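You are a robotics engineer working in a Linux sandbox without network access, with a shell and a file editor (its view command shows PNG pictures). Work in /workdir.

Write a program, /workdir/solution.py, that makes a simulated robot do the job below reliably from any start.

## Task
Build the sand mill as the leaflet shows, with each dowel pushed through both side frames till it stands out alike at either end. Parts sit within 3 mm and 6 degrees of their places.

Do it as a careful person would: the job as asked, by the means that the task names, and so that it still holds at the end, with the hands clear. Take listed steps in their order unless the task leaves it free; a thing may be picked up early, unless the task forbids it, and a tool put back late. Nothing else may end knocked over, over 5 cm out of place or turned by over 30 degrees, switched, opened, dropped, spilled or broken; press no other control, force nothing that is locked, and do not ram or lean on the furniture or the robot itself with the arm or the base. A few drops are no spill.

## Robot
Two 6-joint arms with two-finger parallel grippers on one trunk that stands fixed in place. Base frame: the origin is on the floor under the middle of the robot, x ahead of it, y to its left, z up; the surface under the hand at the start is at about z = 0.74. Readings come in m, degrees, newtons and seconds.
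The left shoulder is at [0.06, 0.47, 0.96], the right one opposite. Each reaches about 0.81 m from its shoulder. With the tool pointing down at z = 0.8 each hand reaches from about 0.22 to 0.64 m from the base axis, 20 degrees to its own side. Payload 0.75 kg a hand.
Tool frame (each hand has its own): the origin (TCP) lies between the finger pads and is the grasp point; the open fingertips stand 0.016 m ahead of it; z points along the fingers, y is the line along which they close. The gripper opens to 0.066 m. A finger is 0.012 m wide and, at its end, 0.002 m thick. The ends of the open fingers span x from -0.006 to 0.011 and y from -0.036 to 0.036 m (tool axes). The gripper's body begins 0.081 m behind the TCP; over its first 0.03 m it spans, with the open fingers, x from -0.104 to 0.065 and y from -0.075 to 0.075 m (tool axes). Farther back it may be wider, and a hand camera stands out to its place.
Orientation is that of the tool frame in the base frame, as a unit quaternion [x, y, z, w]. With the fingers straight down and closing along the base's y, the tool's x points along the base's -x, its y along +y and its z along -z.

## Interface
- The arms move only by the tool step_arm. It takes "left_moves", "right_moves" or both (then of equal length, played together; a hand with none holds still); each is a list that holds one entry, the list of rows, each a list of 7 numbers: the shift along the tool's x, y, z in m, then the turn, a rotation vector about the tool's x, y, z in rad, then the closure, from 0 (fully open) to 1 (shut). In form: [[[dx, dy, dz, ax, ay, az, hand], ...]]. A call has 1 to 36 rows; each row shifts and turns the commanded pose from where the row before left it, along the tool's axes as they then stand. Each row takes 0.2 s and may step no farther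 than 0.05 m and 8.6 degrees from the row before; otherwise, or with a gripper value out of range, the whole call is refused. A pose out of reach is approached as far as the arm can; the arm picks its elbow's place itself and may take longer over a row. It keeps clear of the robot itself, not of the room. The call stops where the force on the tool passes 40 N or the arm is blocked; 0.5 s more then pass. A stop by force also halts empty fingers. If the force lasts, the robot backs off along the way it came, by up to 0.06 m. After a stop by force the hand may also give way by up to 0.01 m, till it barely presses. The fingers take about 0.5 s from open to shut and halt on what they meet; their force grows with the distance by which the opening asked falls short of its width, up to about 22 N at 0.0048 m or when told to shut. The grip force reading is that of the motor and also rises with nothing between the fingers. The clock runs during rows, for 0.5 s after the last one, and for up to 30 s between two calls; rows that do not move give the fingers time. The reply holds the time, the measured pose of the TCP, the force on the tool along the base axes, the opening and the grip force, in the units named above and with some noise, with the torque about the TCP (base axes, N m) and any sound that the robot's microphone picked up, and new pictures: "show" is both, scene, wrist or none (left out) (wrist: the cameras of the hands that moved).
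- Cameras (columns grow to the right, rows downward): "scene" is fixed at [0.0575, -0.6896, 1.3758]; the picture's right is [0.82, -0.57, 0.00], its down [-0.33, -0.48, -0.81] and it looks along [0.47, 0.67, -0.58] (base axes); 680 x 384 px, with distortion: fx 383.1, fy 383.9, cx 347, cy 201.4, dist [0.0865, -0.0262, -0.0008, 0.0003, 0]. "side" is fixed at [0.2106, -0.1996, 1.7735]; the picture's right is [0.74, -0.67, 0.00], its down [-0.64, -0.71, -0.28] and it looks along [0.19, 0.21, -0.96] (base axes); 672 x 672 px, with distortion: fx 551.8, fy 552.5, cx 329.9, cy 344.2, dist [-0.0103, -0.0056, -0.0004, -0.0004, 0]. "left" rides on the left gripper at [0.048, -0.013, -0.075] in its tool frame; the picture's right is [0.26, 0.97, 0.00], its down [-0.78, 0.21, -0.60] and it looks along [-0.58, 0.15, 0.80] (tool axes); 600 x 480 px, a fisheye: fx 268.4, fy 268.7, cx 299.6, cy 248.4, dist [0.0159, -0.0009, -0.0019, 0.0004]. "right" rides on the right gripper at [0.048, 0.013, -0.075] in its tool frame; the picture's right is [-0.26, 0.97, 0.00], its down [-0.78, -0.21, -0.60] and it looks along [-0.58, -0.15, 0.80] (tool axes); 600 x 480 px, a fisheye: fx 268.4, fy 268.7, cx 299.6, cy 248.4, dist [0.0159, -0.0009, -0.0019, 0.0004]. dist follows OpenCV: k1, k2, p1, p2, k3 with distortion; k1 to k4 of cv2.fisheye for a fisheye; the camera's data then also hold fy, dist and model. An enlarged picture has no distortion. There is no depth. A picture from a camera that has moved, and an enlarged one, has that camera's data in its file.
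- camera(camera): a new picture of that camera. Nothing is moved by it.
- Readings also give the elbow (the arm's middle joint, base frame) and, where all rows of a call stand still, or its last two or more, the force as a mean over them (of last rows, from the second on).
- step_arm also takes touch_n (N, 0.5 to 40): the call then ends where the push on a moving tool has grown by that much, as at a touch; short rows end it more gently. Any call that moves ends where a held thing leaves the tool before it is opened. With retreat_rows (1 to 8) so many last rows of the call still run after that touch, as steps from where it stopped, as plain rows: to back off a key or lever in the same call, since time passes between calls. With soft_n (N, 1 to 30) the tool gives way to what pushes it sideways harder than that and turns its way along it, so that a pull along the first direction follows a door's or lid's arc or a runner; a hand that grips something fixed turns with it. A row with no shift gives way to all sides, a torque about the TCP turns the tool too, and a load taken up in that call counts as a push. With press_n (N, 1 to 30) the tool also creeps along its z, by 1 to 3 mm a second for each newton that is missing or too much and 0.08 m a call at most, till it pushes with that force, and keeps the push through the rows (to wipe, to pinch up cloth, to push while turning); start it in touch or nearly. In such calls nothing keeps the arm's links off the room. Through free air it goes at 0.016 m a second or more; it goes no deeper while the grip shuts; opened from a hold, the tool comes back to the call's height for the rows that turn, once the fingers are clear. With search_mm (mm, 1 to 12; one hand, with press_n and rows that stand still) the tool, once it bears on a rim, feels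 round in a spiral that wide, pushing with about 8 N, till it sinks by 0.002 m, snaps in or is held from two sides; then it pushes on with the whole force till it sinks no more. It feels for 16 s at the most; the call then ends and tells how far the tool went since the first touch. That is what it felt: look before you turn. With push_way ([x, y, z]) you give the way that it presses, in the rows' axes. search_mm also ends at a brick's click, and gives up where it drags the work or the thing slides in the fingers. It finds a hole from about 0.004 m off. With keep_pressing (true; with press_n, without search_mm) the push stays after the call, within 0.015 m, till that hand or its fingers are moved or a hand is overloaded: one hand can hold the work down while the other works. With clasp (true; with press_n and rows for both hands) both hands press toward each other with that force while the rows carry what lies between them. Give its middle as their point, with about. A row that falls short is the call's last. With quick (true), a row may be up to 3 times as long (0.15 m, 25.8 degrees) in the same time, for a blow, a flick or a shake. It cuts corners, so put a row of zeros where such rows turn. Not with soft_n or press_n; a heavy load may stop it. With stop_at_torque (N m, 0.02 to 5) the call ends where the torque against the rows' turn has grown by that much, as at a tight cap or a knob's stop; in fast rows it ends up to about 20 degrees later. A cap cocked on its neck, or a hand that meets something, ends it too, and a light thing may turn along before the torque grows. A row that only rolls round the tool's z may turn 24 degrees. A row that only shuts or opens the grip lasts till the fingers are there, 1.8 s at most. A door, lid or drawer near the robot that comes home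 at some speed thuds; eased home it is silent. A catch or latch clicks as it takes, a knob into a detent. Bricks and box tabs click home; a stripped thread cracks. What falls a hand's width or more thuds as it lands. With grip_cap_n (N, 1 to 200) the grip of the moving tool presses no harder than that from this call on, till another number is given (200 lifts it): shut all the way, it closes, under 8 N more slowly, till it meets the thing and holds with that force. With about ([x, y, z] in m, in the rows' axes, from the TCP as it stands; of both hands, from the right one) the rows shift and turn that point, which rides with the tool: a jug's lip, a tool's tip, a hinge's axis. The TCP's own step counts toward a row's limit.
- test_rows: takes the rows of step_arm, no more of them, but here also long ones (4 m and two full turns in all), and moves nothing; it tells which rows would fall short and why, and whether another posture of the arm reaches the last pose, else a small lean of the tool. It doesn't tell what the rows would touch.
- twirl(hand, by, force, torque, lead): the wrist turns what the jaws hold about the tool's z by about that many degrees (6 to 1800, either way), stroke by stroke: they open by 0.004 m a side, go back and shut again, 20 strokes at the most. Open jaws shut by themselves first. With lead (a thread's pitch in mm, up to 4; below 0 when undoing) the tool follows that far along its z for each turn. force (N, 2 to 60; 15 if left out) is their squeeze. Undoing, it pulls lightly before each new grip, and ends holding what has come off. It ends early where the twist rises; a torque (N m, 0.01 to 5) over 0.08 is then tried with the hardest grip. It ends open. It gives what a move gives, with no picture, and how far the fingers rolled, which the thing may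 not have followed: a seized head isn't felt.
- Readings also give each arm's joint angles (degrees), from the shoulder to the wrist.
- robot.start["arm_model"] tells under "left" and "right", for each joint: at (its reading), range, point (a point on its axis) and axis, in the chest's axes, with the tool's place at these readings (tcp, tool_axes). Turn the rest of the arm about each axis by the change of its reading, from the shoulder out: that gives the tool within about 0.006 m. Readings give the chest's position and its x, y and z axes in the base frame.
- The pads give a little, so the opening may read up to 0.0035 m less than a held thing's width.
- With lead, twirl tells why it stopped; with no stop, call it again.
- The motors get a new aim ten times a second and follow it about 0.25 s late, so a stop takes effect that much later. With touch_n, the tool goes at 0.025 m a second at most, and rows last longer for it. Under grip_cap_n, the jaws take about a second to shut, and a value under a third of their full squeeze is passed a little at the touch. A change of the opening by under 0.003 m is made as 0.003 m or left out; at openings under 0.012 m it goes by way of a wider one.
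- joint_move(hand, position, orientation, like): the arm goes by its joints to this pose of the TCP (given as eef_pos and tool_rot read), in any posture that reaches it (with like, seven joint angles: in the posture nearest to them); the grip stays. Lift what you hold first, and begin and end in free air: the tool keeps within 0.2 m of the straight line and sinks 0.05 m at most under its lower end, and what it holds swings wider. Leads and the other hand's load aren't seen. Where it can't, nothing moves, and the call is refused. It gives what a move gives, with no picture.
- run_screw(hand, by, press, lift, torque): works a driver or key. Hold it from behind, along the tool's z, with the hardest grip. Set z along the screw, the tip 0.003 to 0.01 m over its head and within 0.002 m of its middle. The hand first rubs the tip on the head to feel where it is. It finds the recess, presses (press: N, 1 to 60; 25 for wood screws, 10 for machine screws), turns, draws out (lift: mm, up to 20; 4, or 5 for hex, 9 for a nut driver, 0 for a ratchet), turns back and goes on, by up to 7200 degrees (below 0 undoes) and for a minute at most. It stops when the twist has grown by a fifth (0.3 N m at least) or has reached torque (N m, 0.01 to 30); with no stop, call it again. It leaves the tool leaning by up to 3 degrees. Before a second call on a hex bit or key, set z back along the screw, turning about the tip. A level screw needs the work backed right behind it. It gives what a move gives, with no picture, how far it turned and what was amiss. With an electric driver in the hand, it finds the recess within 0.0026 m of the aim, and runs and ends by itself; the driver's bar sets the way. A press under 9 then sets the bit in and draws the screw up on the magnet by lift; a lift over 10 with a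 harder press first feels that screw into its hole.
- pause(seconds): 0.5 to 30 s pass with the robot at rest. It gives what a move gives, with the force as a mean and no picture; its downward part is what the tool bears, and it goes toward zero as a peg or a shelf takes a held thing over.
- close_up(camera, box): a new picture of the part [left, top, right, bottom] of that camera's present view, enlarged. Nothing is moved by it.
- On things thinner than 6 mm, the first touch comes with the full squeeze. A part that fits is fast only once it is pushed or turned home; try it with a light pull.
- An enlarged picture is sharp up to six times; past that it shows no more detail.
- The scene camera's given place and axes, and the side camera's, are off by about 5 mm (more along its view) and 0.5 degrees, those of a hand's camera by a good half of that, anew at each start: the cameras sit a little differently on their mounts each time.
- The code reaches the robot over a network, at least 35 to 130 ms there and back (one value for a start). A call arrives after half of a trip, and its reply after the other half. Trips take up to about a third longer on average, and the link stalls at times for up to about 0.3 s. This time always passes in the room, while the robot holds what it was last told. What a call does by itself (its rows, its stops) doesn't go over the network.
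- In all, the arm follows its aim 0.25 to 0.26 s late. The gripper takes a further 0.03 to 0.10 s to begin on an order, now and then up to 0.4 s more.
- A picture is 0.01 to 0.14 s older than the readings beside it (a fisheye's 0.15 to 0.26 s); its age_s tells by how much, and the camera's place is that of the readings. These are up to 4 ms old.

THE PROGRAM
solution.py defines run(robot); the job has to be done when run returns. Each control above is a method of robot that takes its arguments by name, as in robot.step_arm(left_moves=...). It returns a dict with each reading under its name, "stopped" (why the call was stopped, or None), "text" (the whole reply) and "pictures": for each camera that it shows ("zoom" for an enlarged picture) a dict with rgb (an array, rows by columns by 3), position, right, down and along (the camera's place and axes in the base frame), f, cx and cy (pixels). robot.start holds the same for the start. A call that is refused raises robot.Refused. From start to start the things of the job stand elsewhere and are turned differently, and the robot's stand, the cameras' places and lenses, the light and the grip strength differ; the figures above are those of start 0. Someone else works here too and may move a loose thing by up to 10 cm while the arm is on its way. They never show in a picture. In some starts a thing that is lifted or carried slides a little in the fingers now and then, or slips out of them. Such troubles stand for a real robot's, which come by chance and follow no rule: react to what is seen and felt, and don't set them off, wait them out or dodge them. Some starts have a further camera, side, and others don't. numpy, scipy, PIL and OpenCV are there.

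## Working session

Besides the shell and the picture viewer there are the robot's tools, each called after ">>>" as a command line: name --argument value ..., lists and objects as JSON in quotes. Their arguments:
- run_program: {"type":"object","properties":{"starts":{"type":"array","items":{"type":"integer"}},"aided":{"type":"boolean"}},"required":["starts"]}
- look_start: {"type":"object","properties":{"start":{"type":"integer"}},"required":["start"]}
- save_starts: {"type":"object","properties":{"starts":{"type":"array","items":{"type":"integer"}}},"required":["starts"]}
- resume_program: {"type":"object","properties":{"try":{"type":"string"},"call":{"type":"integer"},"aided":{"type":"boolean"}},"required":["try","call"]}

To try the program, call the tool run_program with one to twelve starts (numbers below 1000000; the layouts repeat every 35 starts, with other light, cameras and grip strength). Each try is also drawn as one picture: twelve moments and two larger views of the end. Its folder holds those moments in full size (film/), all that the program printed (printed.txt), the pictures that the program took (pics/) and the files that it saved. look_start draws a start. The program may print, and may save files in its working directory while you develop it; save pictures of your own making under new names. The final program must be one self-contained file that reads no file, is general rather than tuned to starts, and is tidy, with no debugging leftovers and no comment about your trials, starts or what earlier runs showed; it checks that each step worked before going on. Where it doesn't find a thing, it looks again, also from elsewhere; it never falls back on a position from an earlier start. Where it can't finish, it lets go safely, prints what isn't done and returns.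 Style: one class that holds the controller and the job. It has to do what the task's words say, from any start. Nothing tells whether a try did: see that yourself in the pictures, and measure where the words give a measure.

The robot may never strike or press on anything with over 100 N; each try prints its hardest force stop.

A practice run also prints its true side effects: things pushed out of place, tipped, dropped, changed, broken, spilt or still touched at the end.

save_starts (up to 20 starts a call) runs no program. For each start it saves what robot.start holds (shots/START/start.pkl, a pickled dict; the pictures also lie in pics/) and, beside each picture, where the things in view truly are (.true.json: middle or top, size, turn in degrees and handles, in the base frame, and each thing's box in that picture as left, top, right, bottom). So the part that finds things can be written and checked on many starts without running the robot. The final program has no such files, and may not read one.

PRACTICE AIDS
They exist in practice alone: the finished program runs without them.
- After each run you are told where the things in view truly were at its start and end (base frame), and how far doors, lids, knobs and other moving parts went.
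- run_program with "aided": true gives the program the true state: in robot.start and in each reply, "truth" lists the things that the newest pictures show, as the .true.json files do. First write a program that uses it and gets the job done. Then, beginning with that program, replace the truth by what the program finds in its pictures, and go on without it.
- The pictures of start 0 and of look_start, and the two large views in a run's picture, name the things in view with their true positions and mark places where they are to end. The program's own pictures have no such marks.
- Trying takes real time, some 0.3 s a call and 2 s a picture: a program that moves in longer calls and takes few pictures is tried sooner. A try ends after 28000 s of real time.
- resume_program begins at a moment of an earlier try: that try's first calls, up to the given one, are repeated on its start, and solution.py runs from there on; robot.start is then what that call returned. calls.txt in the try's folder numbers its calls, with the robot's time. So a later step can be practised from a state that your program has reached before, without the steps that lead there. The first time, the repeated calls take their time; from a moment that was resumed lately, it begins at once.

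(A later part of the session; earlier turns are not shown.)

```bash
cd /workdir && cat src/f_sight.py src/f_sight2.py
```

```text
    # ------------------------------------------------------------ looking

    def arm_shapes(self, hand):
        """The fingers, the palm and the links of an arm, each with its pose."""
        stand = self.place(hand + " stand")
        turns, elbow = chain(self.q[hand] + self.offsets[hand])[:2]
        return hand_shapes(hand, self.place(hand), self.opening[hand]) + [
            (LINK, stand @ pose(elbow, turns[2])), (LINK, stand @ pose(turn=turns[1]))]

    def screens(self, hand, camera, but=()):
        """All that may hide something from a hand's camera at that pose."""
        back, own = inv(camera), self.local[hand + " camera"]
        bodies = [(FINGERS[s]["solids"], inv(own) @ shift(y=s * self.opening[hand] / 2), 2 * MM) for s in (1, -1)]
        bodies += [(form["solids"], back @ T, 2 * MM) for form, T in self.arm_shapes(OTHER[hand])]
        return bodies + [(SHAPES[kind]["solids"], back @ self.place(name), 0.3 * MM)
                         for name, kind in self.kind.items() if name not in but]

    def develop(self, hand, picture):
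        tone = tones(picture["rgb"])
        if hand not in self.table_tone:
            self.table_tone[hand] = table_tone(picture, tone, self.place(hand + " camera"))
        exposure = np.float32([0, 0, 0 if picture.get("model") == "fisheye" else 0.2])
        return dict(picture, hand=hand, tone=tone - self.table_tone[hand] + exposure)

    def slip(self, name, mm, degrees):
        """The spread of a held part's motion between the pads, in its own axes."""
        change = adjoint(inv(self.local[name]) @ shift(3.5, 0, 11))
        return change @ spread(mm * np.array([1, 0.2, 1]), degrees * np.array([0.5, 1, 0.5])) @ change.T

    def jolt(self, name):
        """The spread of a part's pose after a slip or a knock."""
        if self.parent[name] in HANDS:
            return self.slip(name, 7, 10)
        if name in self.frames and name in self.fitted:
            return 9 * np.outer(LEANING, LEANING)
        if self.parent[name] is not None:
            return spread(2, 2)
        roll = np.r_[np.cross(Y, self.place(name)[2, :3]) * 0.028, Y] * 15 * DEG * (self.kind[name] in WHEELS)
        return self.upright(self.place(name), (6, 6, 0.3), (0.2, 0.2, 5)) + np.outer(roll, roll)

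    def match(self, picture, name):
        """Measures a part in a picture just taken. True if it is there, False if not, None if out of sight."""
        camera, form = picture["hand"] + " camera", SHAPES[self.kind[name]]
        guess, doubt = inv(self.place(camera)) @ self.place(name), self.doubt(name, camera) + MODEL_ERROR
        screens = self.screens(picture["hand"], self.place(camera), but=[name])
        found = self.last_fit = refit(picture, form, guess, doubt, self.jolt(name), screens)
        if found is None:
            return None
        if found["share"] < (0.3 if np.trace(doubt[:3, :3]) < (8 * MM) ** 2 else 0.55) or found["surprise"] > 25:
            return False
        if found["jolted"]:
            self.loosen(name, self.jolt(name))
        self.absorb(name, camera, found)
        return True

    def absorb(self, name, camera, found):
        """Takes a fit into the filter, blurred by what the models may be off; a large step is taken in two."""
        sight, change = np.r_[inv(found["pose"])[:3, 3] - found["middle"], 0, 0, 0], adjoint(pose(found["middle"]))
        error = change @ (spread(0.1, 0.1) + 0.003 ** 2 * np.outer(sight, sight)) @ change.T
        blur = np.linalg.inv(np.eye(6) + found["matrix"] @ error)
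        for weight in (0.03, 1):
            step = log(inv(self.place(name)) @ self.place(camera) @ found["pose"])
            if weight == 1 or norm(step[3:]) > 1.5 * DEG:
                self.learn(self.rates(name, camera), weight * blur @ found["matrix"],
                           weight * blur @ (found["vector"] + found["matrix"] @ step))

    def look(self, hand, *names, close=False, at=None):
        """Measures parts with a hand's camera, and tells for each what match does.
        Then it looks closer at each of them, or at all around one point."""
        for arm in HANDS:
            self.loosen(arm, spread(0.1, 0.03))
        whole = self.develop(hand, self.robot.camera(camera=hand)["pictures"][hand])
        seen = [self.match(whole, name) for name in names]
        found = [name for name, there in zip(names, seen) if there]
        for name in found if close else ():
            self.look_closer(hand, apply(self.place(name), SHAPES[self.kind[name]]["points"]), [name])
        if at is not None and found:
            self.look_closer(hand, at + 0.03 * np.vstack([np.eye(3), -np.eye(3)]), found)
        return seen

    def look_closer(self, hand, points, names):
        """Measures parts in an enlarged picture of these points, unless they are large enough as they are."""
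        lens, points = self.lens[hand], apply(inv(self.place(hand + " camera")), points)
        pixels = project(lens, points[in_view(lens, points)])
        if len(pixels) < 4 or np.ptp(pixels, axis=0).max() > 260:
            return
        half = max(np.ptp(pixels, axis=0).max() / 2 + 12, 60)
        middle = np.clip((pixels.min(0) + pixels.max(0)) / 2, half, np.array(lens["rgb"].shape[1::-1]) - half - 1)
        box = [int(v) for v in (*(middle - half), *(middle + half))]
        picture = self.develop(hand, self.robot.close_up(camera=hand, box=box)["pictures"]["zoom"])
        for name in names:
            self.match(picture, name)

    def insight(self, hand, tool, name):
        """How much a picture from that pose of the tool would tell about a part."""
        camera = tool @ self.local[hand + " camera"]
        seen = marks(self.lens[hand], SHAPES[self.kind[name]], inv(camera) @ self.place(name),
                     self.screens(hand, camera, but=[name]), 200)
        if seen is None:
            return 0.0
        matrix = seen["rate"].T @ seen["rate"] / max(1, len(seen["rate"]) / 40)
        return 0.5 * np.linalg.slogdet(np.eye(6) + spread(1, 1) @ np.linalg.solve(np.eye(6) + matrix @ MODEL_ERROR, matrix))[1]

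    def viewpoints(self, hand, focus, names, keep_clear=()):
        """Postures from which a hand's camera shows these parts well, the best first; with no parts, new ones from afar."""
        ranges = ((-180, 10, -180, 180), (180, 85, 180, 280)) if names else ((-180, 0, -180, 280), (180, 50, 180, 400))
        azimuth, tilt, roll, distance = self.dice.uniform(*ranges, (1500, 4)).T
        eye = self.local[hand + " camera"][:3, 3] / MM
        tools = pose(focus) @ pointing(azimuth, tilt, roll) @ shift(0.15 * distance - eye[0], -eye[1], -distance - eye[2])
        if names:
            tools[0] = self.place(hand)
        q = self.joints(hand, tools)
        cost = strain(q) + 0.3 * np.abs(np.abs(q - self.q[hand]).max(1) - (0 if names else 1.2))
        some = np.argsort(cost)[:min(300, np.isfinite(cost).sum())]
        if len(some):
            some = some[self.gaps(hand, q[some], self.obstacles(hand, more=keep_clear)) > CLEARANCE][:40]
        gain = [sum(self.insight(hand, tools[k], name) for name in names) for k in some]
        return q[some[np.argsort(cost[some] - gain)]]

    # ------------------------------------------------------------ searching

    def upright(self, T, mm, degrees):
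        """A spread that is given in the room's axes, in those of a thing at that pose."""
        change = adjoint(pose(turn=T[:3, :3].T))
        return change @ spread(mm, degrees) @ change.T

    def snap(self, hand):
        """A picture, kept together with the readings that go with it."""
        picture = self.develop(hand, self.robot.camera(camera=hand)["pictures"][hand])
        return dict(picture, reply=self.reply, eye=self.place(hand + " camera"))

    def revisit(self, views):
        """Goes through earlier pictures, with the arms thought back to where they were."""
        present = self.reply
        for view in views:
            self.take(view["reply"])
            view["eye"] = self.place(view["hand"] + " camera")
            view["tilt"] = np.sqrt(np.trace(self.doubt(view["hand"] + " camera")[3:, 3:]) / 2) / DEG + 0.5
            yield view
        self.take(present)

    def verify(self, views, kind, poses, beside, loose):
        """Fits a part's edges near each of these poses. For the best pose: the evidence, the pose, and each view's fit."""
        def fit_in(view, T):
            back, tilt, far = inv(view["eye"]), view["tilt"] + 2 * loose, 15 if kind == "leaflet" else 3
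            screens = view["screens"] + [(form["solids"], back @ place, 0.3 * MM) for form, place in beside]
            return fit(view, SHAPES[kind], back @ T, self.upright(T, np.add((far, far, 2), 2 * tilt), (tilt, tilt, 5)), screens)

        tried = [(T, [fit_in(view, T) for view in views]) for T in poses]
        evidence = [sum(map(support, fits)) for _, fits in tried]
        return max(evidence), *tried[np.argmax(evidence)]

    def seek(self, views, kind, loose=False):
        """Searches pictures for a thing, or for a holder with its load: as it is laid out or, if loose, lying any way.
        Gives the evidence, the pose, and what verify says of each part."""
        members, best = LOADS.get(kind, [(kind, VARIANTS.get(kind, np.eye(4)[None]))]), (0, None, None)
        for rest, turn, materials in RESTING[kind][:None if loose else 1]:
            for view in self.revisit(views):
                view["screens"] = self.screens(view["hand"], view["eye"])
                alike = [(SHAPES[other]["solids"], inv(view["eye"]) @ self.place(name), 3 * MM)
                         for name, other in self.kind.items() if {*RESTING[other][0][2]} & {*materials}]
                colour, taken = suits(view, materials) - 0.4, covered(view, view["screens"])
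                view["colour"] = np.where(covered(view, alike) | off_table(view, self.table), 0,
                                          np.where(taken, colour.clip(0), colour))
                view["table"] = np.where(taken, 0, 0.4 * (suits(view, [TABLE]) - 0.6))
            shapes = [(SHAPES[part], rest @ poses[0]) for part, poses in LOADS.get(kind, ())] + [(SHAPES[kind], rest)]
            for merit, T in sightings(views, shapes, turn, self.table, self.obstacles(), self.dice):
                placed = [(form, T @ local) for form, local in shapes]
                checks = [self.verify(views, part, T @ rest @ poses, placed[:k] + placed[k + 1:], loose)
                          for k, (part, poses) in enumerate(members)]
                evidence = merit * sum(max(check[0], 0) for check in checks)
                say('   sighting',kind,'%.1f m%.2f'%(evidence,merit),mmdeg(T)[[0,1,5]],turn)
                if evidence > best[0]:
                    best = (evidence, T @ rest, checks)
        return best

    def adopt(self, views, kind, T, checks, loose=False):
        """Takes what seek has found into the filter."""
        name, tilt = self.missing(kind)[0], 0.15 + 3 * (loose or kind in VARIANTS)
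        T = T if kind in LOADS else checks[0][1]
        doubt = self.upright(T, (40, 40, 2.5 * tilt), (tilt, tilt, 20)) + spread(0, (0, 10 * (kind in WHEELS), 0))
        self.add(name, None, T, doubt, kind)
        for (part, _), (evidence, place, fits) in zip(LOADS.get(kind, [(kind, None)]), checks):
            member = name
            if kind in LOADS:
                if evidence < 1 or not self.missing(part):
                    continue
                member = self.missing(part)[0]
                self.add(member, name, inv(T) @ place, spread((0.7, 1.5, 0.5), 0.6), part)
            order = np.argsort([-support(found) for found in fits])
            for k, view in enumerate(self.revisit([views[k] for k in order])):
                if k:
                    self.match(view, member)
                else:
                    self.absorb(member, view["hand"] + " camera", fits[order[0]])
            self.attach(member, None)
            if loose:
                self.ground(member)
            say('FOUND',member,mmdeg(self.place(member)),round(evidence,1))

    def ground(self, name, height=3):
        """Takes in that a part lies on the table, if it seems to come within so many millimetres of it."""
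        points = SHAPES[self.kind[name]]["points"]
        for _ in range(3):
            heights = apply(self.place(name), points)[:, 2] - TABLE_TOP
            if heights.min() < height * MM:
                rates = adjoint(pose(-points[heights.argmin()])) @ self.rates(name)
                self.assume(self.place(name)[2:3, :3] @ rates[:3], [-heights.min()], 0.3 * MM)

    def missing(self, *kinds):
        return [name for kind in kinds for name in NAMES.get(kind, [kind]) if name not in self.kind]

    def overview(self, hand, x, y, tilt, distance):
        tool = shift(x, y * SIDE[hand], TABLE_TOP / MM) @ pointing(0, tilt, 180) @ shift(z=-distance)
        self.step_aside(OTHER[hand])
        self.go(hand, self.joints(hand, tool))

    def survey(self):
        """Looks over the table, and again from other places while something is missing.
        The base comes first: its pictures tell how the cameras really point."""
        views, loose = [], bool(self.kind)
        self.empty_hands()
        for attempt in range(3):
            for hand in HANDS:
                for x, y, tilt, distance in OVERVIEWS:
                    if attempt:
                        self.watch(hand, np.array([x * MM, y * MM * SIDE[hand], TABLE_TOP]), [])
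                    else:
                        self.overview(hand, x, y, tilt, distance)
                    views.append(self.snap(hand))
            if self.missing("base"):
                (evidence, *found), view = max(((self.seek([view], "base"), view) for view in views), key=lambda v: v[0][0])
                if evidence < EVIDENCE:
                    continue
                self.adopt([view], "base", *found)
            for view in self.revisit(sorted(views, key=lambda view: norm((view["eye"] - self.place("base"))[:3, 3]))):
                self.match(view, "base")
            bare = sum(bare_table(view, view["eye"]) for view in self.revisit(views))
            self.table = ConvexHull(GROUND[bare > 0][:, :2]).equations
            say('TABLE',GROUND[bare>0].min(0),GROUND[bare>0].max(0))
            for kind in RESTING:
                while self.missing(kind):
                    evidence, *found = self.seek(views[-16:], kind, loose)
                    if evidence < EVIDENCE:
                        break
                    self.adopt(views[-16:], kind, *found, loose)
            if not self.missing("leaflet", *HOLDS):
                break
            loose = True
        if self.missing(*HOLDS):
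            raise Failure(f"the {self.missing(*HOLDS)[0]} can't be found")
        self.unknown = 0

    def find(self, name):
        """Looks for a part that isn't where it was thought to be: around that place first, then everywhere."""
        kind, last, views = name.split()[0], self.place(name), []
        if name not in self.fitted:
            self.kind.pop(name, None)
        focus = np.r_[last[:2, 3], TABLE_TOP]
        free = sorted((hand for hand in HANDS if not self.held(hand)), key=lambda hand: -SIDE[hand] * focus[1])
        for hand in (free * 2)[:1] * 2 + free * 2:
            if not self.watch(hand, focus, []):
                continue
            views.append(self.snap(hand))
            evidence, *found = self.seek(views, kind, True) if len(views) % 2 == 0 else (0,)
            if evidence > 2 * EVIDENCE:
                self.fitted.pop(name, None)
                self.kind.pop(name, None)
                self.adopt(views, kind, *found, True)
                break
        if name not in self.kind:
            self.survey()
        if name == "base":
            self.orient_base(last)

    def orient_base(self, like):
        if (inv(like) @ self.place("base"))[0, 0] < 0:
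            self.turn_round("base")

    def review(self):
        """Sees from above whether the base and the parts that stand about are still where they were."""
        names = ["base", *self.standing()]
        seen = []
        for hand in HANDS:
            self.overview(hand, *OVERVIEWS[0])
            seen.append(self.look(hand, *names))
        for name, results in zip(names, zip(*seen)):
            if False in results and True not in results:
                self.find(name)

    def standing(self):
        return [name for name in ("tray", "hopper", "sieve", *WHEELS) if name in self.kind and self.parent[name] is None]
```

```bash
cd /workdir && cat src/g_plan.py src/h_handle.py
```

```text
    # ------------------------------------------------------------ finding room

    def things(self, but=()):
        """The shapes of all that stands on the table."""
        return [(SHAPES[kind], self.place(name)) for name, kind in self.kind.items()
                if name not in but and self.parent[name] not in HANDS]

    def other_arm(self, hand, but=()):
        """The shapes of the other arm and its load."""
        load = self.held(OTHER[hand])
        return self.arm_shapes(OTHER[hand]) + ([] if load in (None, *but) else [(SHAPES[self.kind[load]], self.place(load))])

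    def surroundings(self, hand=None, but=()):
        """The shapes of the furniture and the things, and, for a hand, of the other arm and its load.
        Before the table has been looked over, all is taken to be filled up to a height."""
        shapes = [(FURNITURE, np.eye(4)), *self.things(but)]
        return shapes + ([(UNKNOWN, shift(z=self.unknown)), *self.other_arm(hand, but)] if hand else [])

    def obstacles(self, hand=None, but=(), more=()):
        return boxes_of([*self.surroundings(hand, but), *more])

    def gaps(self, hand, q, boxes, opening=None):
        """For each posture, how near the arm comes to the boxes: as it is now, or empty and opened so far."""
        balls, load = hand_balls(hand, self.opening[hand] if opening is None else opening), self.held(hand)
        if load and opening is None:
            points = apply(self.local[load], SHAPES[self.kind[load]]["points"])
            balls = np.vstack([balls, np.c_[points, np.zeros(len(points))]])
        _, elbow, wrist, T = chain(q + self.offsets[hand])
        forearm = elbow[..., None, :] + np.linspace(0, 0.85, 6)[:, None] * (wrist - elbow)[..., None, :]
        points = apply(self.place(hand + " stand"), np.concatenate([apply(T, balls[:, :3]), forearm], -2))
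        return (box_gaps(points, boxes) - np.r_[balls[:, 3], [0.04] * 6]).min(-1)

    def load_risk(self, hand, q):
        """What it would cost if a load slipped in these postures: from high up, by the table's edge, or onto the mill."""
        name = self.held(hand)
        if name is None:
            return np.zeros(q.shape[:-1])
        points = apply(self.tool(hand, q) @ self.local[name], SHAPES[self.kind[name]]["points"].mean(0))
        edge = (points[..., :2] @ self.table[:, :2].T + self.table[:, 2]).max(-1)
        risk = 4 * np.clip(1 + edge / 0.1, 0, 2) ** 2 + np.maximum(points[..., 2] - TABLE_TOP, 0) * (20 if name in WHEELS else 8)
        if self.fitted:
            beside = (np.abs(apply(inv(self.place("base")), points)[..., :2]) - [0.1, 0.055]).max(-1)
            risk += 3 * np.clip(1 - beside / 0.05, 0, 1)
        return risk

    def waypoints(self, hand, ends, count):
        """Postures that a way between two might lead by: near either one, or somewhere between them."""
        tools = self.tool(hand, ends)
        up, back = np.array([(25, 0), (50, 0), (90, 0), (150, 0), (0, 50), (50, 70)]).T[..., None]
        near = (shift(z=up) @ tools @ shift(z=-back)).reshape(-1, 4, 4)
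        share = np.clip(self.dice.uniform(-0.4, 1.4, (2, count, 1)), 0, 1)
        mixed = ends[0] + share[0] * (ends[1] - ends[0])
        mixed += self.dice.normal(0, 1, (count, 6)) * self.dice.uniform(0, 1, (count, 1)) * [20, 10, 15, 15, 15, 30] * DEG
        places = tools[0, :3, 3] + share[1] * (tools[1] - tools[0])[:3, 3] + self.dice.normal(0, 0.06, (count, 3)) * [1, 1, 0]
        places[:, 2] += self.dice.uniform(0, 0.25, count)
        turned = pose(places, self.tool(hand, mixed)[:, :3, :3])
        mixed[:, 1] -= self.dice.uniform(5, 50, count) * DEG
        nodes = np.vstack([self.joints(hand, np.concatenate([near, turned])), mixed[:count // 2], PARKED[hand]])
        return nodes[np.isfinite(strain(nodes))]

    def route(self, hand, goal, rounds=3):
        """Postures to go by, so that the arm keeps its distance all the way; None if none are found.
        Close to either end it may be about as near to a thing as it is there."""
        ends, groups = np.array([self.q[hand], goal]), {}
        for shape in self.surroundings(hand):
            room = self.gaps(hand, ends, boxes_of([shape])).clip(max=CLEARANCE + 2 * MM)
            groups.setdefault(tuple(room // (4 * MM)), []).append(shape)
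        tools, groups = self.tool(hand, ends), [(boxes, self.gaps(hand, ends, boxes)) for boxes in map(boxes_of, groups.values())]

        def clear(q):
            apart = norm((self.tool(hand, q)[:, None] - tools)[..., :3, :] @ [0.05, 0.05, 0.05, 1])
            return np.all([*(self.gaps(hand, q, boxes) > (room - give + slope * apart).min(1).clip(max=clearance)
                             for boxes, room in groups),
                           self.load_risk(hand, q) < self.load_risk(hand, ends).max() + daring,
                           wrist_reach(q) > min(wrist_reach(ends).min(), 0.07) - 0.01], 0)

        for count, give, slope, clearance, daring in ROUTE_ROUNDS[:rounds]:
            nodes = self.waypoints(hand, ends, count)
            nodes = np.vstack([ends, nodes[clear(nodes)]])
            lengths, middles = (np.abs(nodes - nodes[:, None]) * [3, 3, 2, 1, 1, 1]).max(-1) + 0.5, (nodes + nodes[:, None]) / 2
            risk, centres = self.load_risk(hand, middles), forward(middles)[..., :3, 3]
            costs = lengths * (1 + risk + (risk.diagonal() + risk.diagonal()[:, None]) / 2)
            places = centres.diagonal().T
            samples, checked = np.float32([centres, (centres + places) / 2, (centres + places[:, None]) / 2]), set()
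            for _ in range(count):
                distances, before = dijkstra(costs, indices=1, return_predecessors=True)
                if np.isinf(distances[0]):
                    break
                stops = [0]
                while stops[-1] != 1:
                    stops.append(before[stops[-1]])
                legs = {*zip(stops, stops[1:])}
                for a, b in legs - checked:
                    path = between(nodes[a], nodes[b], int(lengths[a, b] * 12))
                    blocked = path[~clear(path)]
                    if len(blocked):
                        # Other legs that lead past the same place are likely to be blocked too.
                        near = norm(samples - np.float32(forward(blocked[len(blocked) // 2])[:3, 3])).min(0)
                        costs *= 1 + 0.5 * np.exp(-(near / 0.05) ** 2)
                        costs[a, b] = costs[b, a] = np.inf
                    else:
                        checked.add((a, b))
                if legs <= checked:
                    return nodes[stops[1:]]
        return None

    def efforts(self, hand, tools, widths, extra, boxes, away):
        """The cost of working at each tool pose: with open fingers from behind, and laden along `away`."""
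        backs = tools @ shift(z=-np.array([0, 20, 60]).reshape((3,) + (1,) * (tools.ndim - 2)))
        q = self.joints(hand, np.concatenate([backs, (pose(backing(tools, away)) @ tools)[None]]))
        cost = strain(q).mean(0) + extra + 0.6 * (1 + tools[..., 2, 2])
        cost[~(np.abs(q - q[0]).max((0, -1)) < 40 * DEG) | (backs[2, ..., 2, 3] < TABLE_TOP + 0.02)] = np.inf
        cost[cost > np.sort(cost, None)[:1500][-1]] = np.inf
        widths = np.broadcast_to(widths, cost.shape)
        for width in np.unique(widths[np.isfinite(cost)]):
            some = np.isfinite(cost) & (widths == width)
            gap = self.gaps(hand, q[:, some], boxes, min(width + SLACK, FULL_OPENING)).min(0)
            cost[some] += np.where(gap > -2 * MM, 2 * np.maximum(1 - gap / (6 * MM), 0) ** 2 + 8 * (gap < 0.5 * MM), np.inf)
        return cost

    def scatter(self, hand, tools):
        """A cost for the finest work: the straighter the elbow, the less exactly the arm comes to rest."""
        return 6 * np.nan_to_num(np.maximum(75 * DEG - self.joints(hand, tools)[..., 2], 0) / (30 * DEG)) ** 2

    def worth(self, name, targets, away, hands=HANDS, extra=0):
        """For each hand and hold, the cost of putting the part at the best of these targets."""
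        kind = self.kind[name]
        holds, boxes = HOLDS[kind], self.obstacles(but=[name])
        tools = targets[:, None, None] @ symmetries(kind)[:, None] @ holds["tool"]
        extra = np.reshape(extra, (-1, 1, 1)) + holds["cost"]
        return {hand: self.efforts(hand, tools, holds["width"], extra + (0 if hand in hands else np.inf), boxes, away)
                .min((0, 1)) for hand in HANDS}

    def passes(self, kind, giver, tool, width, value):
        """The cost of each hold (symmetry by hold) for the hand that takes over from one at that tool pose."""
        holds, boxes = HOLDS[kind], boxes_of(hand_shapes(giver, tool, width + SLACK))
        tools = symmetries(kind, 15)[:, None] @ holds["tool"]
        cost = np.zeros(tools.shape[:2]) + value + holds["cost"] / 2
        for j in np.flatnonzero(np.isfinite(value)):
            balls = hand_balls(OTHER[giver], min(holds["width"][j] + SLACK, FULL_OPENING))
            gap = (box_gaps(apply(tools[:, j], balls[:, :3]), boxes) - balls[:, 3]).min(-1)
            cost[:, j] += np.where(gap > 12 * MM, 4 + 2 * np.maximum(1 - gap / 0.05, 0), np.inf)
        return cost

    def with_passes(self, kind, value, rounds):
        """The worth of each hold if the part may be passed from hand to hand first."""
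        holds = HOLDS[kind]
        for _ in range(rounds):
            value = {hand: np.minimum(value[hand], holds["cost"] + [self.passes(kind, hand, tool, width, value[OTHER[hand]]).min()
                                                                    for tool, width in zip(holds["tool"], holds["width"])])
                     for hand in HANDS}
        return value

    def best_grasp(self, name, value, hands):
        """The cost, the hand, the hold and the tool's pose (in the part's axes), and how far that is askew."""
        kind = self.kind[name]
        holds, boxes = HOLDS[kind], self.obstacles()
        best = (np.inf, None, None, None, None)
        for skew in range(0, 37, 6):
            if best[0] < skew ** 2 / 12 + min((value[hand].min() for hand in hands), default=0):
                break
            reaches = holds["width"] / 2 * np.sin(skew * DEG) < 16.5 - holds["pad"][:, 2] / MM
            penalty = np.where(reaches, skew ** 2 / 12, np.inf)
            askew = pose(holds["pad"]) @ about(0, sorted({skew, -skew}))[:, None] @ pose(-holds["pad"])
            grasps = (symmetries(kind)[:, None] @ holds["tool"])[:, None] @ askew
            for hand in hands:
                cost = self.efforts(hand, self.place(name) @ grasps, holds["width"], value[hand] + penalty, boxes, LIFT * Z)
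                i, k, j = np.unravel_index(cost.argmin(), cost.shape)
                if cost[i, k, j] < best[0]:
                    best = (cost[i, k, j], hand, j, grasps[i, k, j], askew[k, j])
        return best

    # ------------------------------------------------------------ handling parts

    def travel(self, hand, stops):
        for stop in stops:
            path = between(self.q[hand], stop, 16)
            narrow = self.gaps(hand, path, self.obstacles(hand)).min() < 0.7 * CLEARANCE
            self.follow(hand, path[1:], 0.5 if narrow or self.held(hand) in WHEELS else 1)

    def go(self, hand, goal, make_way=True):
        """Moves an arm through free air to a posture. The other arm steps aside if it has to."""
        if np.allclose(goal, self.q[hand], atol=0.7 * DEG):
            return
        if not np.isfinite(goal).all():
            raise Setback(f"the {hand} arm is too short")
        taken = make_way and self.gaps(hand, goal, boxes_of(self.other_arm(hand))) < 15 * MM
        stops = None if taken else self.route(hand, goal, 1 if make_way else 3)
        if stops is None and make_way:
            self.step_aside(OTHER[hand], hand_shapes(hand, self.tool(hand, goal), FULL_OPENING))
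            stops = self.route(hand, goal)
        if stops is None:
            raise Setback(f"the {hand} arm finds no way")
        self.travel(hand, stops)

    def step_aside(self, hand, keep_clear=()):
        """Takes an arm out of the other's way. A load stays over the table, on the arm's own side."""
        if hand in self.firm or self.held(hand) in self.fitted:
            return
        if not self.held(hand):
            return self.go(hand, PARKED[hand], False)
        places = self.dice.uniform((0.25, 0.15, 0.82), (0.55, 0.55, 1.05), (600, 3)) * [1, SIDE[hand], 1]
        q = self.joints(hand, pose(places, spin(2, self.dice.normal(0, 0.6, 600)) @ self.place(hand)[:3, :3]))
        q = q[np.isfinite(strain(q))]
        gap = self.gaps(hand, q, self.obstacles(hand, more=keep_clear))
        cost = strain(q) + self.load_risk(hand, q) + 0.5 * np.abs(q - self.q[hand]).max(1) - 50 * gap
        cost -= 8 * SIDE[hand] * self.tool(hand, q)[:, 1, 3]
        self.go(hand, q[cost.argmin()], False)

    def clear_for(self, hand, tools, opening):
        """Has the other arm step aside if it is near these poses of the tool."""
        other = OTHER[hand]
        if self.gaps(hand, self.joints(hand, tools), boxes_of(self.arm_shapes(other)), opening).min() < 1.5 * CLEARANCE:
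            self.step_aside(other, [shape for tool in tools for shape in hand_shapes(hand, tool, FULL_OPENING)])

    def watch(self, hand, focus, names, keep_clear=()):
        """Brings a hand to where it sees these parts well. False if it finds no such place."""
        if self.closure[hand] and not self.held(hand):
            self.set_opening(hand, FULL_OPENING)
        for k, q in enumerate(self.viewpoints(hand, focus, names, keep_clear)[:5]):
            stops = [] if np.allclose(q, self.q[hand], atol=0.7 * DEG) else self.route(hand, q, 1 + k // 2)
            if stops is not None:
                self.travel(hand, stops)
                return True
        return False

    def grip(self, hand, name, hold, grasp, askew=np.eye(4)):
        """Goes to a part, looking at it on the way in, and shuts the fingers on it."""
        width = HOLDS[self.kind[name]]["width"][hold]
        opening = min(width + SLACK, FULL_OPENING)
        back = self.joints(hand, self.place(name) @ grasp @ shift(z=-60))
        wide = self.gaps(hand, back, self.obstacles(hand), FULL_OPENING) > 8 * MM
        self.set_opening(hand, FULL_OPENING if wide else opening)
        self.go(hand, back, self.parent[name] not in HANDS)
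        if not self.look(hand, name, close=True)[0]:
            raise Setback(f"the {name} isn't where it was", name)
        self.set_opening(hand, opening)
        self.line(hand, self.place(name) @ grasp @ shift(z=-20), 0.5)
        if self.look(hand, name)[0] is False:
            raise Setback(f"the {name} isn't where it was", name)
        self.trim(hand, self.place(name) @ grasp, 1.5)
        self.set_opening(hand, 0, 4)
        if not width - 5 < self.opening[hand] < width + 7:
            raise Setback(f"the fingers missed the {name}", name)
        self.attach(name, hand)
        self.hold[hand], self.gripped[hand] = hold, self.opening[hand]
        square = grasp @ inv(askew)
        self.local[name] = exp(log(self.local[name] @ square) * [1, 0, 1, 0, 1, 0]) @ inv(square)
        self.loosen(name, spread(1, 1.5))
        if name in self.dowels and grasp[1, 3] > 0:
            self.turn_round(name)

    def check_hold(self, hand, mm=1.0, degrees=1.5):
        """Measures anew how the part lies in the fingers."""
        name = self.held(hand)
        self.loosen(name, self.slip(name, mm, degrees))
        if self.look(hand, name)[0] is False:
            raise Setback(f"the {name} has slipped", name)

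    def pick(self, hand, name, hold, grasp, askew):
        self.clear_for(hand, self.place(name) @ grasp @ shift(z=[0, -60]), FULL_OPENING)
        self.grip(hand, name, hold, grasp, askew)
        height = self.place(name)[2, 3] + LIFT
        for _ in range(2):
            if self.place(name)[2, 3] < height - 7 * MM:
                self.line(hand, pose((height - self.place(name)[2, 3]) * Z) @ self.place(hand), 0.2, False)
                self.check_hold(hand, 2, 3)

    def draw_back(self, hand, length):
        """Draws the tool straight back by so many millimetres, or as far as the arm can."""
        tools = self.place(hand) @ shift(z=-np.linspace(0, length, 12))
        q = self.joints(hand, tools)
        reach = np.cumprod(np.abs(np.diff(q, axis=0)).max(1) < 15 * DEG).sum()
        self.line(hand, tools[reach], 0.4)

    def let_go(self, hand, parent, back=50, steady=None):
        """Opens the fingers and draws them back. Loose between them, a part is first steadied at that pose."""
        name, width = self.held(hand), self.opening[hand] + 1
        tool = None if steady is None else self.bring(hand, steady)
        self.attach(name, parent)
        if steady is not None:
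            self.set_opening(hand, width + 3.5)
            self.trim(hand, pose(2 * MM * Z) @ tool, 1.0, 0.1)
            self.local[name] = inv(self.place(parent)) @ steady
        self.set_opening(hand, width + SLACK, 3)
        self.draw_back(hand, back)
        self.loosen(name, spread(0.7, 1))

    def hand_over(self, giver, value):
        """Passes a part to the other hand, in the air over the table."""
        name, taker = self.held(giver), OTHER[giver]
        kind, boxes = self.kind[name], self.obstacles(but=[name])
        cost = self.passes(kind, giver, inv(self.local[name]), self.opening[giver] + 1, value[taker])
        best = np.argsort(cost, None)[:min(24, np.isfinite(cost).sum())]
        turns, takes = np.unravel_index(best, cost.shape)
        grasps = symmetries(kind, 15)[turns] @ HOLDS[kind]["tool"][takes]
        places = pose(self.dice.uniform((0.26, -0.25, 0.8), (0.55, 0.25, 1.1), (12000, 3)),
                      Rotation.random(12000, self.dice).as_matrix())
        giving = self.joints(giver, places @ inv(self.local[name]) @ shift(z=[[0], [-50]]))
        ease = strain(giving).mean(0) + 0.3 * np.nan_to_num(np.abs(giving[0] - self.q[giver]).max(1))
        some = np.argsort(ease)[:min(2000, np.isfinite(ease).sum())]
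        places, giving = places[some], giving[:, some]
        taking = self.joints(taker, places[:, None] @ grasps @ shift(z=[[[0]], [[-60]]]))
        total = (ease[some] + 0.8 * self.load_risk(giver, giving[0]))[:, None] + strain(taking).mean(0) + cost.ravel()[best]
        total += 0.2 * np.nan_to_num(np.abs(taking[0] - PARKED[taker]).max(-1))
        total += np.where(np.abs(taking[0] - taking[1]).max(-1) < 30 * DEG, 0, np.inf)
        order = np.argsort(total, None)[:min(3000, np.isfinite(total).sum())]
        for first in range(0, len(order), 100):
            k, g = np.unravel_index(order[first:first + 100], total.shape)
            gap = np.minimum(self.gaps(giver, giving[:, k], boxes), self.gaps(taker, taking[:, k, g], boxes, FULL_OPENING))
            clear = np.flatnonzero(gap.min(0) > 1.3 * CLEARANCE)
            if len(clear):
                k, g = k[clear[0]], g[clear[0]]
                break
        else:
            raise Setback(f"the {name} can't be passed on")
        self.clear_for(giver, self.tool(giver, giving[:, k]), None)
        self.go(giver, giving[0, k])
        self.check_hold(giver)
        self.grip(taker, name, takes[g], grasps[g])
        self.set_opening(giver, self.opening[giver] + SLACK + 1, 3)
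        self.draw_back(giver, 50)
        self.check_hold(taker, 2, 4)

    def fetch(self, name, value):
        """Gets a part into a hand in one of the holds that are worth most. Gives the hand."""
        kind, free = self.kind[name], [hand for hand in HANDS if self.held(hand) in (None, name)]
        ahead = self.with_passes(kind, value, 2 * (len(free) - 1))
        if self.parent[name] not in HANDS:
            cost, hand, *grasp = self.best_grasp(name, ahead, free)
            if np.isinf(cost) and len(free) < 2:
                self.empty_hands()
                return self.fetch(name, value)
            if np.isinf(cost):
                raise Setback(f"the {name} is out of reach", name)
            self.pick(hand, name, *grasp)
        for rounds in (1, 0) if len(free) == 2 else ():
            hand = self.parent[name]
            if self.hold[hand] is None or value[hand][self.hold[hand]] > ahead[hand][self.hold[hand]]:
                ahead = self.with_passes(kind, value, rounds)
                self.hand_over(hand, ahead)
        return self.parent[name]

    def move(self, name, spots, costs=0):
        """Sets a part down on the table, at the handiest of these poses."""
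        hand = self.fetch(name, self.worth(name, spots, LIFT * Z, extra=costs))
        goals = spots[:, None] @ symmetries(self.kind[name])
        cost = self.efforts(hand, self.bring(hand, goals), self.opening[hand] + 1, np.reshape(costs, (-1, 1)),
                            self.obstacles(but=[name]), LIFT * Z)
        if np.isinf(cost.min()):
            self.hold[hand] = None
            raise Setback(f"there is no room to set the {name} down")
        goal = goals[np.unravel_index(cost.argmin(), cost.shape)]
        tools = self.bring(hand, shift(z=[0, 35]) @ goal)
        self.clear_for(hand, tools, None)
        self.go(hand, self.joints(hand, tools[1]))
        self.check_hold(hand)
        self.line(hand, self.bring(hand, shift(z=7) @ goal), 0.3)
        self.line(hand, self.bring(hand, shift(z=-1) @ goal), 0.1, False)
        self.let_go(hand, None)
        self.ground(name, 12)
        self.loosen(name, self.jolt(name) / 4)
        if self.look(hand, name, close=True)[0] is False:
            raise Setback(f"the {name} didn't stay where it was put", name)

    def put_aside(self, name, taker=None):
        """Sets a part down in a free place that the work doesn't need; for a taker, where that hand can pick it up."""
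        kind = self.kind[name]
        rest, turn, _ = RESTING[kind][kind in ("frame", "deck", "dowel")]
        x, y, turns = np.meshgrid(np.arange(240, 640, 25), np.arange(-500, 501, 25), np.arange(0, 2 * turn + 1, 30)[:-1 if turn else 1])
        spots = shift(x.ravel(), y.ravel(), TABLE_TOP / MM) @ about(2, turns.ravel()) @ rest
        points = apply(spots, SHAPES[kind]["points"])
        gap = box_gaps(points, boxes_of(self.things([name]) + self.reserved)).min(1)
        costs = 3 * np.maximum(1 - gap / 0.07, 0) ** 2 + 2 * norm(spots[:, :2, 3] - self.place(name)[:2, 3])
        costs[(gap < 0.02) | ~within(self.table, points, 0.04).all(1)] = np.inf
        tools = spots[:, None] @ symmetries(kind, 30) @ HOLDS[kind]["tool"][0]
        costs += np.min([strain(self.joints(hand, tools)) - 2 * tools[..., 2, 2] + 2 for hand in ([taker] if taker else HANDS)], (0, 2))
        some = np.argsort(costs)[:min(600, np.isfinite(costs).sum()):6]
        if taker:
            costs[some] += self.efforts(taker, tools[some], HOLDS[kind]["width"][0], 0, self.obstacles(but=[name]), LIFT * Z).min(1)
        self.move(name, spots[some], costs[some])

    def lay_down(self, hand):
        """Lets go of a load just above a free part of the table, whichever way it lies in the fingers."""
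        name, count = self.held(hand), 3000
        tools = pointing(*self.dice.uniform((-180, 0, -180), (180, 90, 180), (count, 3)).T)
        points = apply(tools @ self.local[name], SHAPES[self.kind[name]]["points"])
        places = np.c_[self.dice.uniform((0.25, -0.5), (0.6, 0.5), (count, 2)), TABLE_TOP + 6 * MM - points[..., 2].min(1)]
        tools = pose(places) @ tools
        q = self.joints(hand, shift(z=[[0], [40]]) @ tools)
        some = np.flatnonzero(np.isfinite(strain(q)).all(0))
        gap = box_gaps(points[some] + places[some, None], boxes_of(self.things([name]) + self.reserved)).min(1)
        cost = strain(q[0, some]) + self.load_risk(hand, q[0, some]) + 20 * places[some, 2] - 60 * gap
        cost[self.gaps(hand, q[0, some], self.obstacles(hand, [name]), self.opening[hand] + SLACK) < 8 * MM] += 100
        self.go(hand, q[1, some[cost.argmin()]])
        self.line(hand, tools[some[cost.argmin()]], 0.2, False)
        self.let_go(hand, None)
```

```bash
cd /workdir && sed -n 1,300p src/i_job.py
```

```text
    # ------------------------------------------------------------ the job

    def across_frames(self, x, z):
        """The pose midway between the frames at a place of their outline, its y leading through both."""
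        a, b = (apply(self.place(name), np.array([x, 0, z]) * MM) for name in self.frames)
        base = self.place("base")[:3, :3]
        y = unit(a - b) * np.sign((a - b) @ base[:, 1])
        ahead = unit(np.cross(y, base[:, 2]))
        return pose((a + b) / 2, np.column_stack([ahead, y, np.cross(ahead, y)]))

    def turn_costs(self, hand, goal, away):
        """The turns that leave the held part as it is, and how hard it is to set it in each."""
        name = self.held(hand)
        turns, short = symmetries(self.kind[name], 5), shift(y=-SHORT * (name in self.dowels))
        tools = self.bring(hand, goal @ turns @ short)
        cost = self.efforts(hand, tools, self.opening[hand] + 1, self.scatter(hand, tools), self.obstacles(but=[name]), away)
        if np.isinf(cost.min()):
            self.hold[hand] = None
            raise Setback(f"the {name} lies badly in the fingers")
        order = np.argsort(cost)[:np.isfinite(cost).sum()]
        return turns[order], cost[order]

    def offset(self, name, goal, way):
        """How far the part's leading end is beside its line into the goal, and how far it has to go."""
        points = SHAPES[self.kind[name]]["points"]
        ahead = points @ goal[:3, :3].T @ way
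        points = points[ahead > ahead.max() - 13 * MM]
        rest = apply(goal, points) - apply(self.place(name), points)
        return norm(rest - np.outer(rest @ way, way)).max() / MM, (rest @ way).max() / MM

    def bring(self, hand, goal):
        """The pose of the tool at which the held part is at the goal."""
        return goal @ inv(self.local[self.held(hand)])

    def jostled(self, mm=0.7, lean=0.3):
        """Allows for the mill having given way to a touch: it slides, and its frames lean in their slots."""
        self.loosen("base", spread((mm, mm, 0.05), (0.03, 0.03, 0.4 * mm)))
        together, coupled = np.zeros(len(self.cover)), self.parent["deck"] == "base"
        for name in self.kind:
            if self.parent[name] == "base" and name != "tray":
                slide = adjoint(inv(self.local[name])) @ np.r_[-Y * self.local[name][2, 3] * DEG, 0, 0, 0]
                together[self.block[name]] = own = (LEANING if name in self.frames else slide) * lean
                self.loosen(name, spread(0.1, 0.05) * (name not in self.frames) + np.outer(own, own) * (0.02 if coupled else 0.5))
        self.cover += np.outer(together, together)

    def line_up(self, hand, goal, way, distance, mates, mouth=None):
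        """Brings the held part in line with the goal, that many millimetres before it, as both cameras see it."""
        name = self.held(hand)
        for _ in range(4):
            self.line(hand, self.bring(hand, pose(-distance * MM * way) @ goal()), 0.3)
            self.loosen(name, self.slip(name, 0.5, 1))
            before = self.offset(name, goal(), way)[0]
            mate, *_, part = zip(*(self.look(eye, *mates, name, at=mouth) for eye in (OTHER[hand], hand)))
            if not any(part):
                raise Setback(f"the {name} has slipped", name)
            if False in mate and not any(mate):
                raise Setback(f"the {mates[0]} isn't where it was", mates[0])
            say('   lined up',before,self.offset(name, goal(), way))
            if self.offset(name, goal(), way)[0] < 1.5:
                return

    def advance(self, hand, goal, depth, way=-Z):
        """Moves the held part that way to the goal; False if it is stopped. Around the mouth, which lies so many
        millimetres before the goal, it goes in small steps, and it enters only in line."""
        name, stalls, waits = self.held(hand), 0, 0
        aside, left = self.offset(name, goal(), way)
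        least = left
        while left > 1.2 and stalls < 3:
            wait = depth - 1 < left < depth + 6 and aside > 1.0 and waits < 6
            step = max(0, left - 14, min(left - 3, depth + 3) if left > depth - 4 else 0)
            to_go = max(left, depth + 2) if wait else step - 2 * stalls
            self.line(hand, self.bring(hand, pose(-to_go * MM * way) @ goal()), 0.12, to_go > depth - 2 and not stalls)
            aside, left = self.offset(name, goal(), way)
            waits, stalls, least = waits + wait, 0 if wait or least - left > 1 else stalls + 1, min(least, left)
            say('   advance %.1f -> %.1f aside %.1f'%(to_go,left,aside),self.reply[hand+'_ft_force'])
        return left < 3

    def mill(self):
        """The parts that a dowel is measured against."""
        return ["base", *(name for name in (*self.frames, "deck") if name in self.fitted)]

    def aligned(self, name, goal):
        """The goal for a round part, turned about its axis as the part is."""
        return goal @ nearest(symmetries(self.kind[name], 1), inv(goal) @ self.place(name))

    def to_go(self, dowel):
        """How many millimetres a dowel that has entered its hole is short of its place."""
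        return -(inv(self.fitted[dowel]()) @ self.place(dowel))[1, 3] / MM

    def thread(self, dowel):
        """Takes in that a dowel's axis leads through the holes that it has passed."""
        for y in (-25, 25):
            hole = (inv(self.place(dowel)) @ self.fitted[dowel]() @ shift(y=y))[:3, 3]
            if abs(hole[1]) < 45 * MM:
                self.assume((adjoint(pose(-hole)) @ self.rates(dowel, "base"))[[0, 2]], hole[::2], 0.3 * MM)

    def track(self, hand):
        """Measures the held dowel and the mill, either of which may have given way."""
        name = self.held(hand)
        self.jostled(0.7, 1.2)
        self.loosen(name, self.slip(name, 0.5, 2))
        for eye in (OTHER[hand], hand):
            self.look(eye, *self.mill(), name)
        if name in self.fitted:
            self.thread(name)

    def leading(self, hand, goal):
        """The tool's pose in the goal's axes at which the held dowel lies there."""
        return inv(goal) @ self.bring(hand, self.aligned(self.held(hand), goal))

    def twist(self, hand, goal, lead, step):
        """Turns the held dowel to and fro about its axis while the hand goes on by so many millimetres.
        Pushed without turning, a dowel wedges itself in its hole."""
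        share, boxes = np.linspace(0, 1, 13)[1:], self.obstacles(hand, [*self.frames, *WHEELS])
        along = (inv(goal) @ self.place(hand) @ inv(lead))[1, 3] / MM + step * (0.3 + 0.7 * share)
        for swing in SWINGS:
            tools = goal @ shift(y=along) @ about(1, swing * np.sin(2 * np.pi * share)) @ lead
            q = self.joints(hand, tools)
            if np.isfinite(strain(q)).all() and np.abs(np.diff(q, axis=0)).max() < 10 * DEG:
                gaps = self.gaps(hand, q, boxes, self.opening[hand])
                if gaps.min() > min(4 * MM, gaps[-1] - 2 * MM):
                    break
        say('   twist',swing,'%.1f'%step)
        self.play(hand, tools)

    def enter(self, hand, goal):
        """Brings the held dowel's tip into the hole of the nearer frame."""
        name, way = self.held(hand), goal()[:3, 1]
        for _ in range(5):
            self.line_up(hand, goal, way, 81, self.mill(), apply(goal(), -0.028 * Y))
            self.advance(hand, lambda: goal() @ shift(y=-75.5), 0.5, way)
            self.twist(hand, goal(), self.leading(hand, goal()), self.offset(name, goal(), way)[1] - 71)
            self.track(hand)
            aside, left = self.offset(name, goal(), way)
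            say('   ENTERED',aside,left,np.round([self.lean(f) for f in self.frames],1),mmdeg(self.place('base'))[[0,1,5]])
            if aside < 2.5 and left < 73.5:
                self.fitted[name] = goal
                return
        raise Setback(f"the {name} doesn't find its hole")

    def centre(self, hand, goal):
        """Holds a wheel in line with the holes, its hub close behind the nearer frame: leaning with the push, that
        frame would clamp the dowel. It is held a little high, since the frames lift easily."""
        wheel, way = self.held(hand), goal()[:3, 1]
        self.loosen(wheel, self.slip(wheel, 0.2, 1))
        self.look(hand, *self.mill(), wheel)
        along = (self.place("base") - goal())[:3, 3] @ way - HUB_REACH * MM
        place = pose(along * way + 0.5 * MM * Z) @ self.aligned(wheel, goal())
        for tolerance in np.arange(0.6, 1.2, 0.05):
            off = np.abs((place - self.place(wheel))[:3, 3] @ self.place("base")[:3, :3] * [1, 0.7, 1]).max()
            if off < tolerance * MM and self.resting[hand] is not None:
                break
            self.line(hand, self.bring(hand, place), 0.12, wheel not in self.fitted, True)
        say('   centred',round(tolerance,2),mmdeg(inv(self.place("base"))@self.place(wheel)@inv(place)@pose(place[:3,3],self.place("base")[:3,:3]))[3:],(self.place(wheel)-place)[:3,3]@self.place("base")[:3,:3]/MM)

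    def depth(self, dowel, frame):
        """How many millimetres a dowel's tip has come into the nearer (0) or the farther (1) frame."""
        goal = self.fitted[dowel]()
        middles = sorted((inv(goal) @ self.place(name) @ shift(z=(inv(self.place(name)) @ goal)[2, 3] / MM))[1, 3] for name in self.frames)
        return 51 - self.to_go(dowel) - middles[frame] / MM

    def feed(self, hand, left, enough=1.0):
        """Twists the held dowel on, or back, for as many millimetres as are left; False if it doesn't get there.
        Where it gets no farther, it backs off, and both hands aim anew."""
        name, other = self.held(hand), OTHER[hand]
        goal, wheel = self.fitted[name], self.held(other)
        lead, least, stalls = self.leading(hand, goal()), abs(left()), 0
        while stalls < 12:
            if stalls % 3 == 0 and stalls:
                self.twist(hand, goal(), lead, -3 * np.sign(left()))
                self.track(hand)
                lead = self.leading(hand, goal())
                if wheel:
                    self.centre(other, goal)
            self.twist(hand, goal(), lead, np.clip(1.15 * left(), -5, 5))
            self.track(hand)
            say('   FED',stalls,'left %.1f'%left(),mmdeg(inv(goal())@self.place(name))[[0,1,2,3,5]],wheel and np.round((self.place(wheel)-goal())[:3,3]@self.place("base")[:3,:3]/MM,1),np.round([self.lean(f) for f in self.frames],1),mmdeg(self.place('base'))[[0,1,5]])
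            if wheel and (inv(self.place(name)) @ self.place(wheel))[1, 3] < 63 * MM:
                self.fitted[wheel] = goal
            if abs(left()) < enough + 0.3 * min(stalls, 3):
                return True
            stalls, least = (0, abs(left())) if abs(left()) < least - 1.5 else (stalls + 1, least)
        return False

    def pull_out(self, hand):
        """Twists the held dowel back out of the nearer frame."""
        name = self.held(hand)
        self.feed(hand, lambda: -6 - self.depth(name, 0), 2.5)
        if self.depth(name, 0) < 0:
            del self.fitted[name]
            self.fitted.pop(self.held(OTHER[hand]), None)

    def seat(self, name, target, depth, mates, parent, force=4):
        """Sets a part straight down into its place, which it enters by that many millimetres."""
        away = (depth + 20) * MM * Z
        self.empty_hands(but=name)
        hand = self.fetch(name, self.worth(name, target()[None], away))
        turn = self.turn_costs(hand, target(), away)[0][0]
        tools = self.bring(hand, shift(z=[0, depth + 20]) @ target() @ turn)
        self.clear_for(hand, tools, None)
        self.go(hand, self.joints(hand, tools[1]))
        self.check_hold(hand)
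        self.watch(OTHER[hand], apply(target(), SHAPES[self.kind[name]]["points"].mean(0) / 2), [name, *mates],
                   hand_shapes(hand, tools[0], self.opening[hand] + SLACK))
        if self.look(OTHER[hand], *mates, name, close=True)[0] is False:
            raise Setback(f"the {mates[0]} isn't where it was", mates[0])
        for _ in range(3):
            self.line_up(hand, lambda: target() @ turn, -Z, depth + 6, mates)
            if self.advance(hand, lambda: target() @ turn, depth):
                self.press(hand, -force * Z)
            self.jostled()
            self.loosen(name, self.slip(name, 2, 1.5))
            for eye in (hand, OTHER[hand]):
                self.look(eye, *mates, name)
            if self.offset(name, target() @ turn, -Z)[1] < 3:
                break
            self.line(hand, shift(z=8) @ self.place(hand), 0.15, False)
        else:
            self.hold[hand] = None
            raise Setback(f"the {name} didn't go in")
        self.let_go(hand, parent, steady=target() @ turn if name in self.frames else None)
        self.fitted[name] = target
        self.jostled(0.7, 1.5)
        self.look(OTHER[hand], *mates, name, close=True)
        self.check_seat(name)
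        if name in self.frames:
            lean = exp(-self.lean(name) * LEANING)
            self.add(name, "base", inv(self.place("base")) @ target() @ lean, spread(0.15, 0.08) + np.outer(LEANING, LEANING))
        self.settle()

    def check_seat(self, *names):
        self.examine(*names)
        for name in names:
            off = inv(self.fitted[name]()) @ self.place(name)
            if norm(off[:3, 3]) > 2.8 * MM or off[2, 2] < np.cos(5 * DEG):
                del self.fitted[name]
                raise Setback(f"the {name} doesn't sit in its place")

    def first_hold(self, name, target, away, hands):
        value = self.worth(name, target @ shift(y=[-SHORT, SHORT] if name in self.dowels else [0]), away, hands)
        return {hand: np.where(np.arange(len(value[hand])) == 0, value[hand], np.inf) for hand in HANDS}

    def take_up(self, dowel, wheel, target):
        """Gets a dowel ready beside the mill, and then a wheel into the other hand."""
        holder, pusher, along = self.holder, OTHER[self.holder], 0.1 * target()[:3, 1]
        self.empty_hands(but=dowel)
        if self.parent[dowel] not in HANDS:
            self.review()
        self.clear_site()
        if not self.at_hand(wheel, holder):
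            self.put_aside(wheel, holder)
        self.fetch(dowel, self.first_hold(dowel, target(), along, [pusher]))
        roll = self.turn_costs(pusher, target(), along)[0][0]
        self.go(pusher, self.joints(pusher, self.bring(pusher, target() @ roll @ shift(y=-110))))
        self.check_hold(pusher)
        self.fetch(wheel, self.first_hold(wheel, target(), 0.06 * Z, [holder]))
        if not self.held(pusher):
            raise Setback(f"the {wheel} wheel is hard to get at")

    def pair(self, target):
        """The turns for the held wheel and the held dowel at which the two hands have the most room."""
        holder, pusher = self.holder, OTHER[self.holder]
        rolls, roll_costs = self.turn_costs(pusher, target, 0.1 * target[:3, 1])
        pushing = self.joints(pusher, self.bring(pusher, target @ rolls @ shift(y=-20)))
        roll_costs = roll_costs + 0.3 * np.abs(pushing - self.q[pusher]).max(1)
        best = (np.inf,)
        for turn, cost in zip(*self.turn_costs(holder, target, 0.06 * Z)):
            shapes = [s for tool in self.bring(holder, shift(z=[0, 40]) @ target @ turn) for s in hand_shapes(holder, tool, 52)]
            total = cost + roll_costs + 3 * np.maximum(1 - self.gaps(pusher, pushing, boxes_of(shapes), 11) / 0.04, 0) ** 2
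            if total.min() < best[0]:
                best = (total.min(), turn, rolls[total.argmin()])
        return best[1:]

    def axle(self, dowel, hole, wheel):
        """Holds a wheel between the frames and pushes a dowel through all three."""
        def target():
            return self.across_frames(*HOLES[hole])

        holder, pusher = self.holder, OTHER[self.holder]
        if (self.held(holder), self.hold.get(holder), self.held(pusher), self.hold.get(pusher)) != (wheel, 0, dowel, 0):
            self.take_up(dowel, wheel, target)
        turn, roll = self.pair(target())
        way = (target() @ roll)[:3, 1]

        def goal():
            return target() @ roll

        def waiting():
            return pose(-MM * way) @ target() @ turn

        self.go(pusher, self.joints(pusher, self.bring(pusher, goal() @ shift(y=-110))))
        self.check_hold(pusher)
        self.go(holder, self.joints(holder, self.bring(holder, self.across_frames(0, 165) @ turn)))
        self.check_hold(holder)
        self.go(pusher, self.joints(pusher, self.bring(pusher, goal() @ shift(y=-110))), False)
        self.look(holder, *self.mill())
        if abs(self.worst_lean()) > 2:
            raise Setback("the frames lean")
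        self.line_up(holder, waiting, -Z, 62, self.mill())
```

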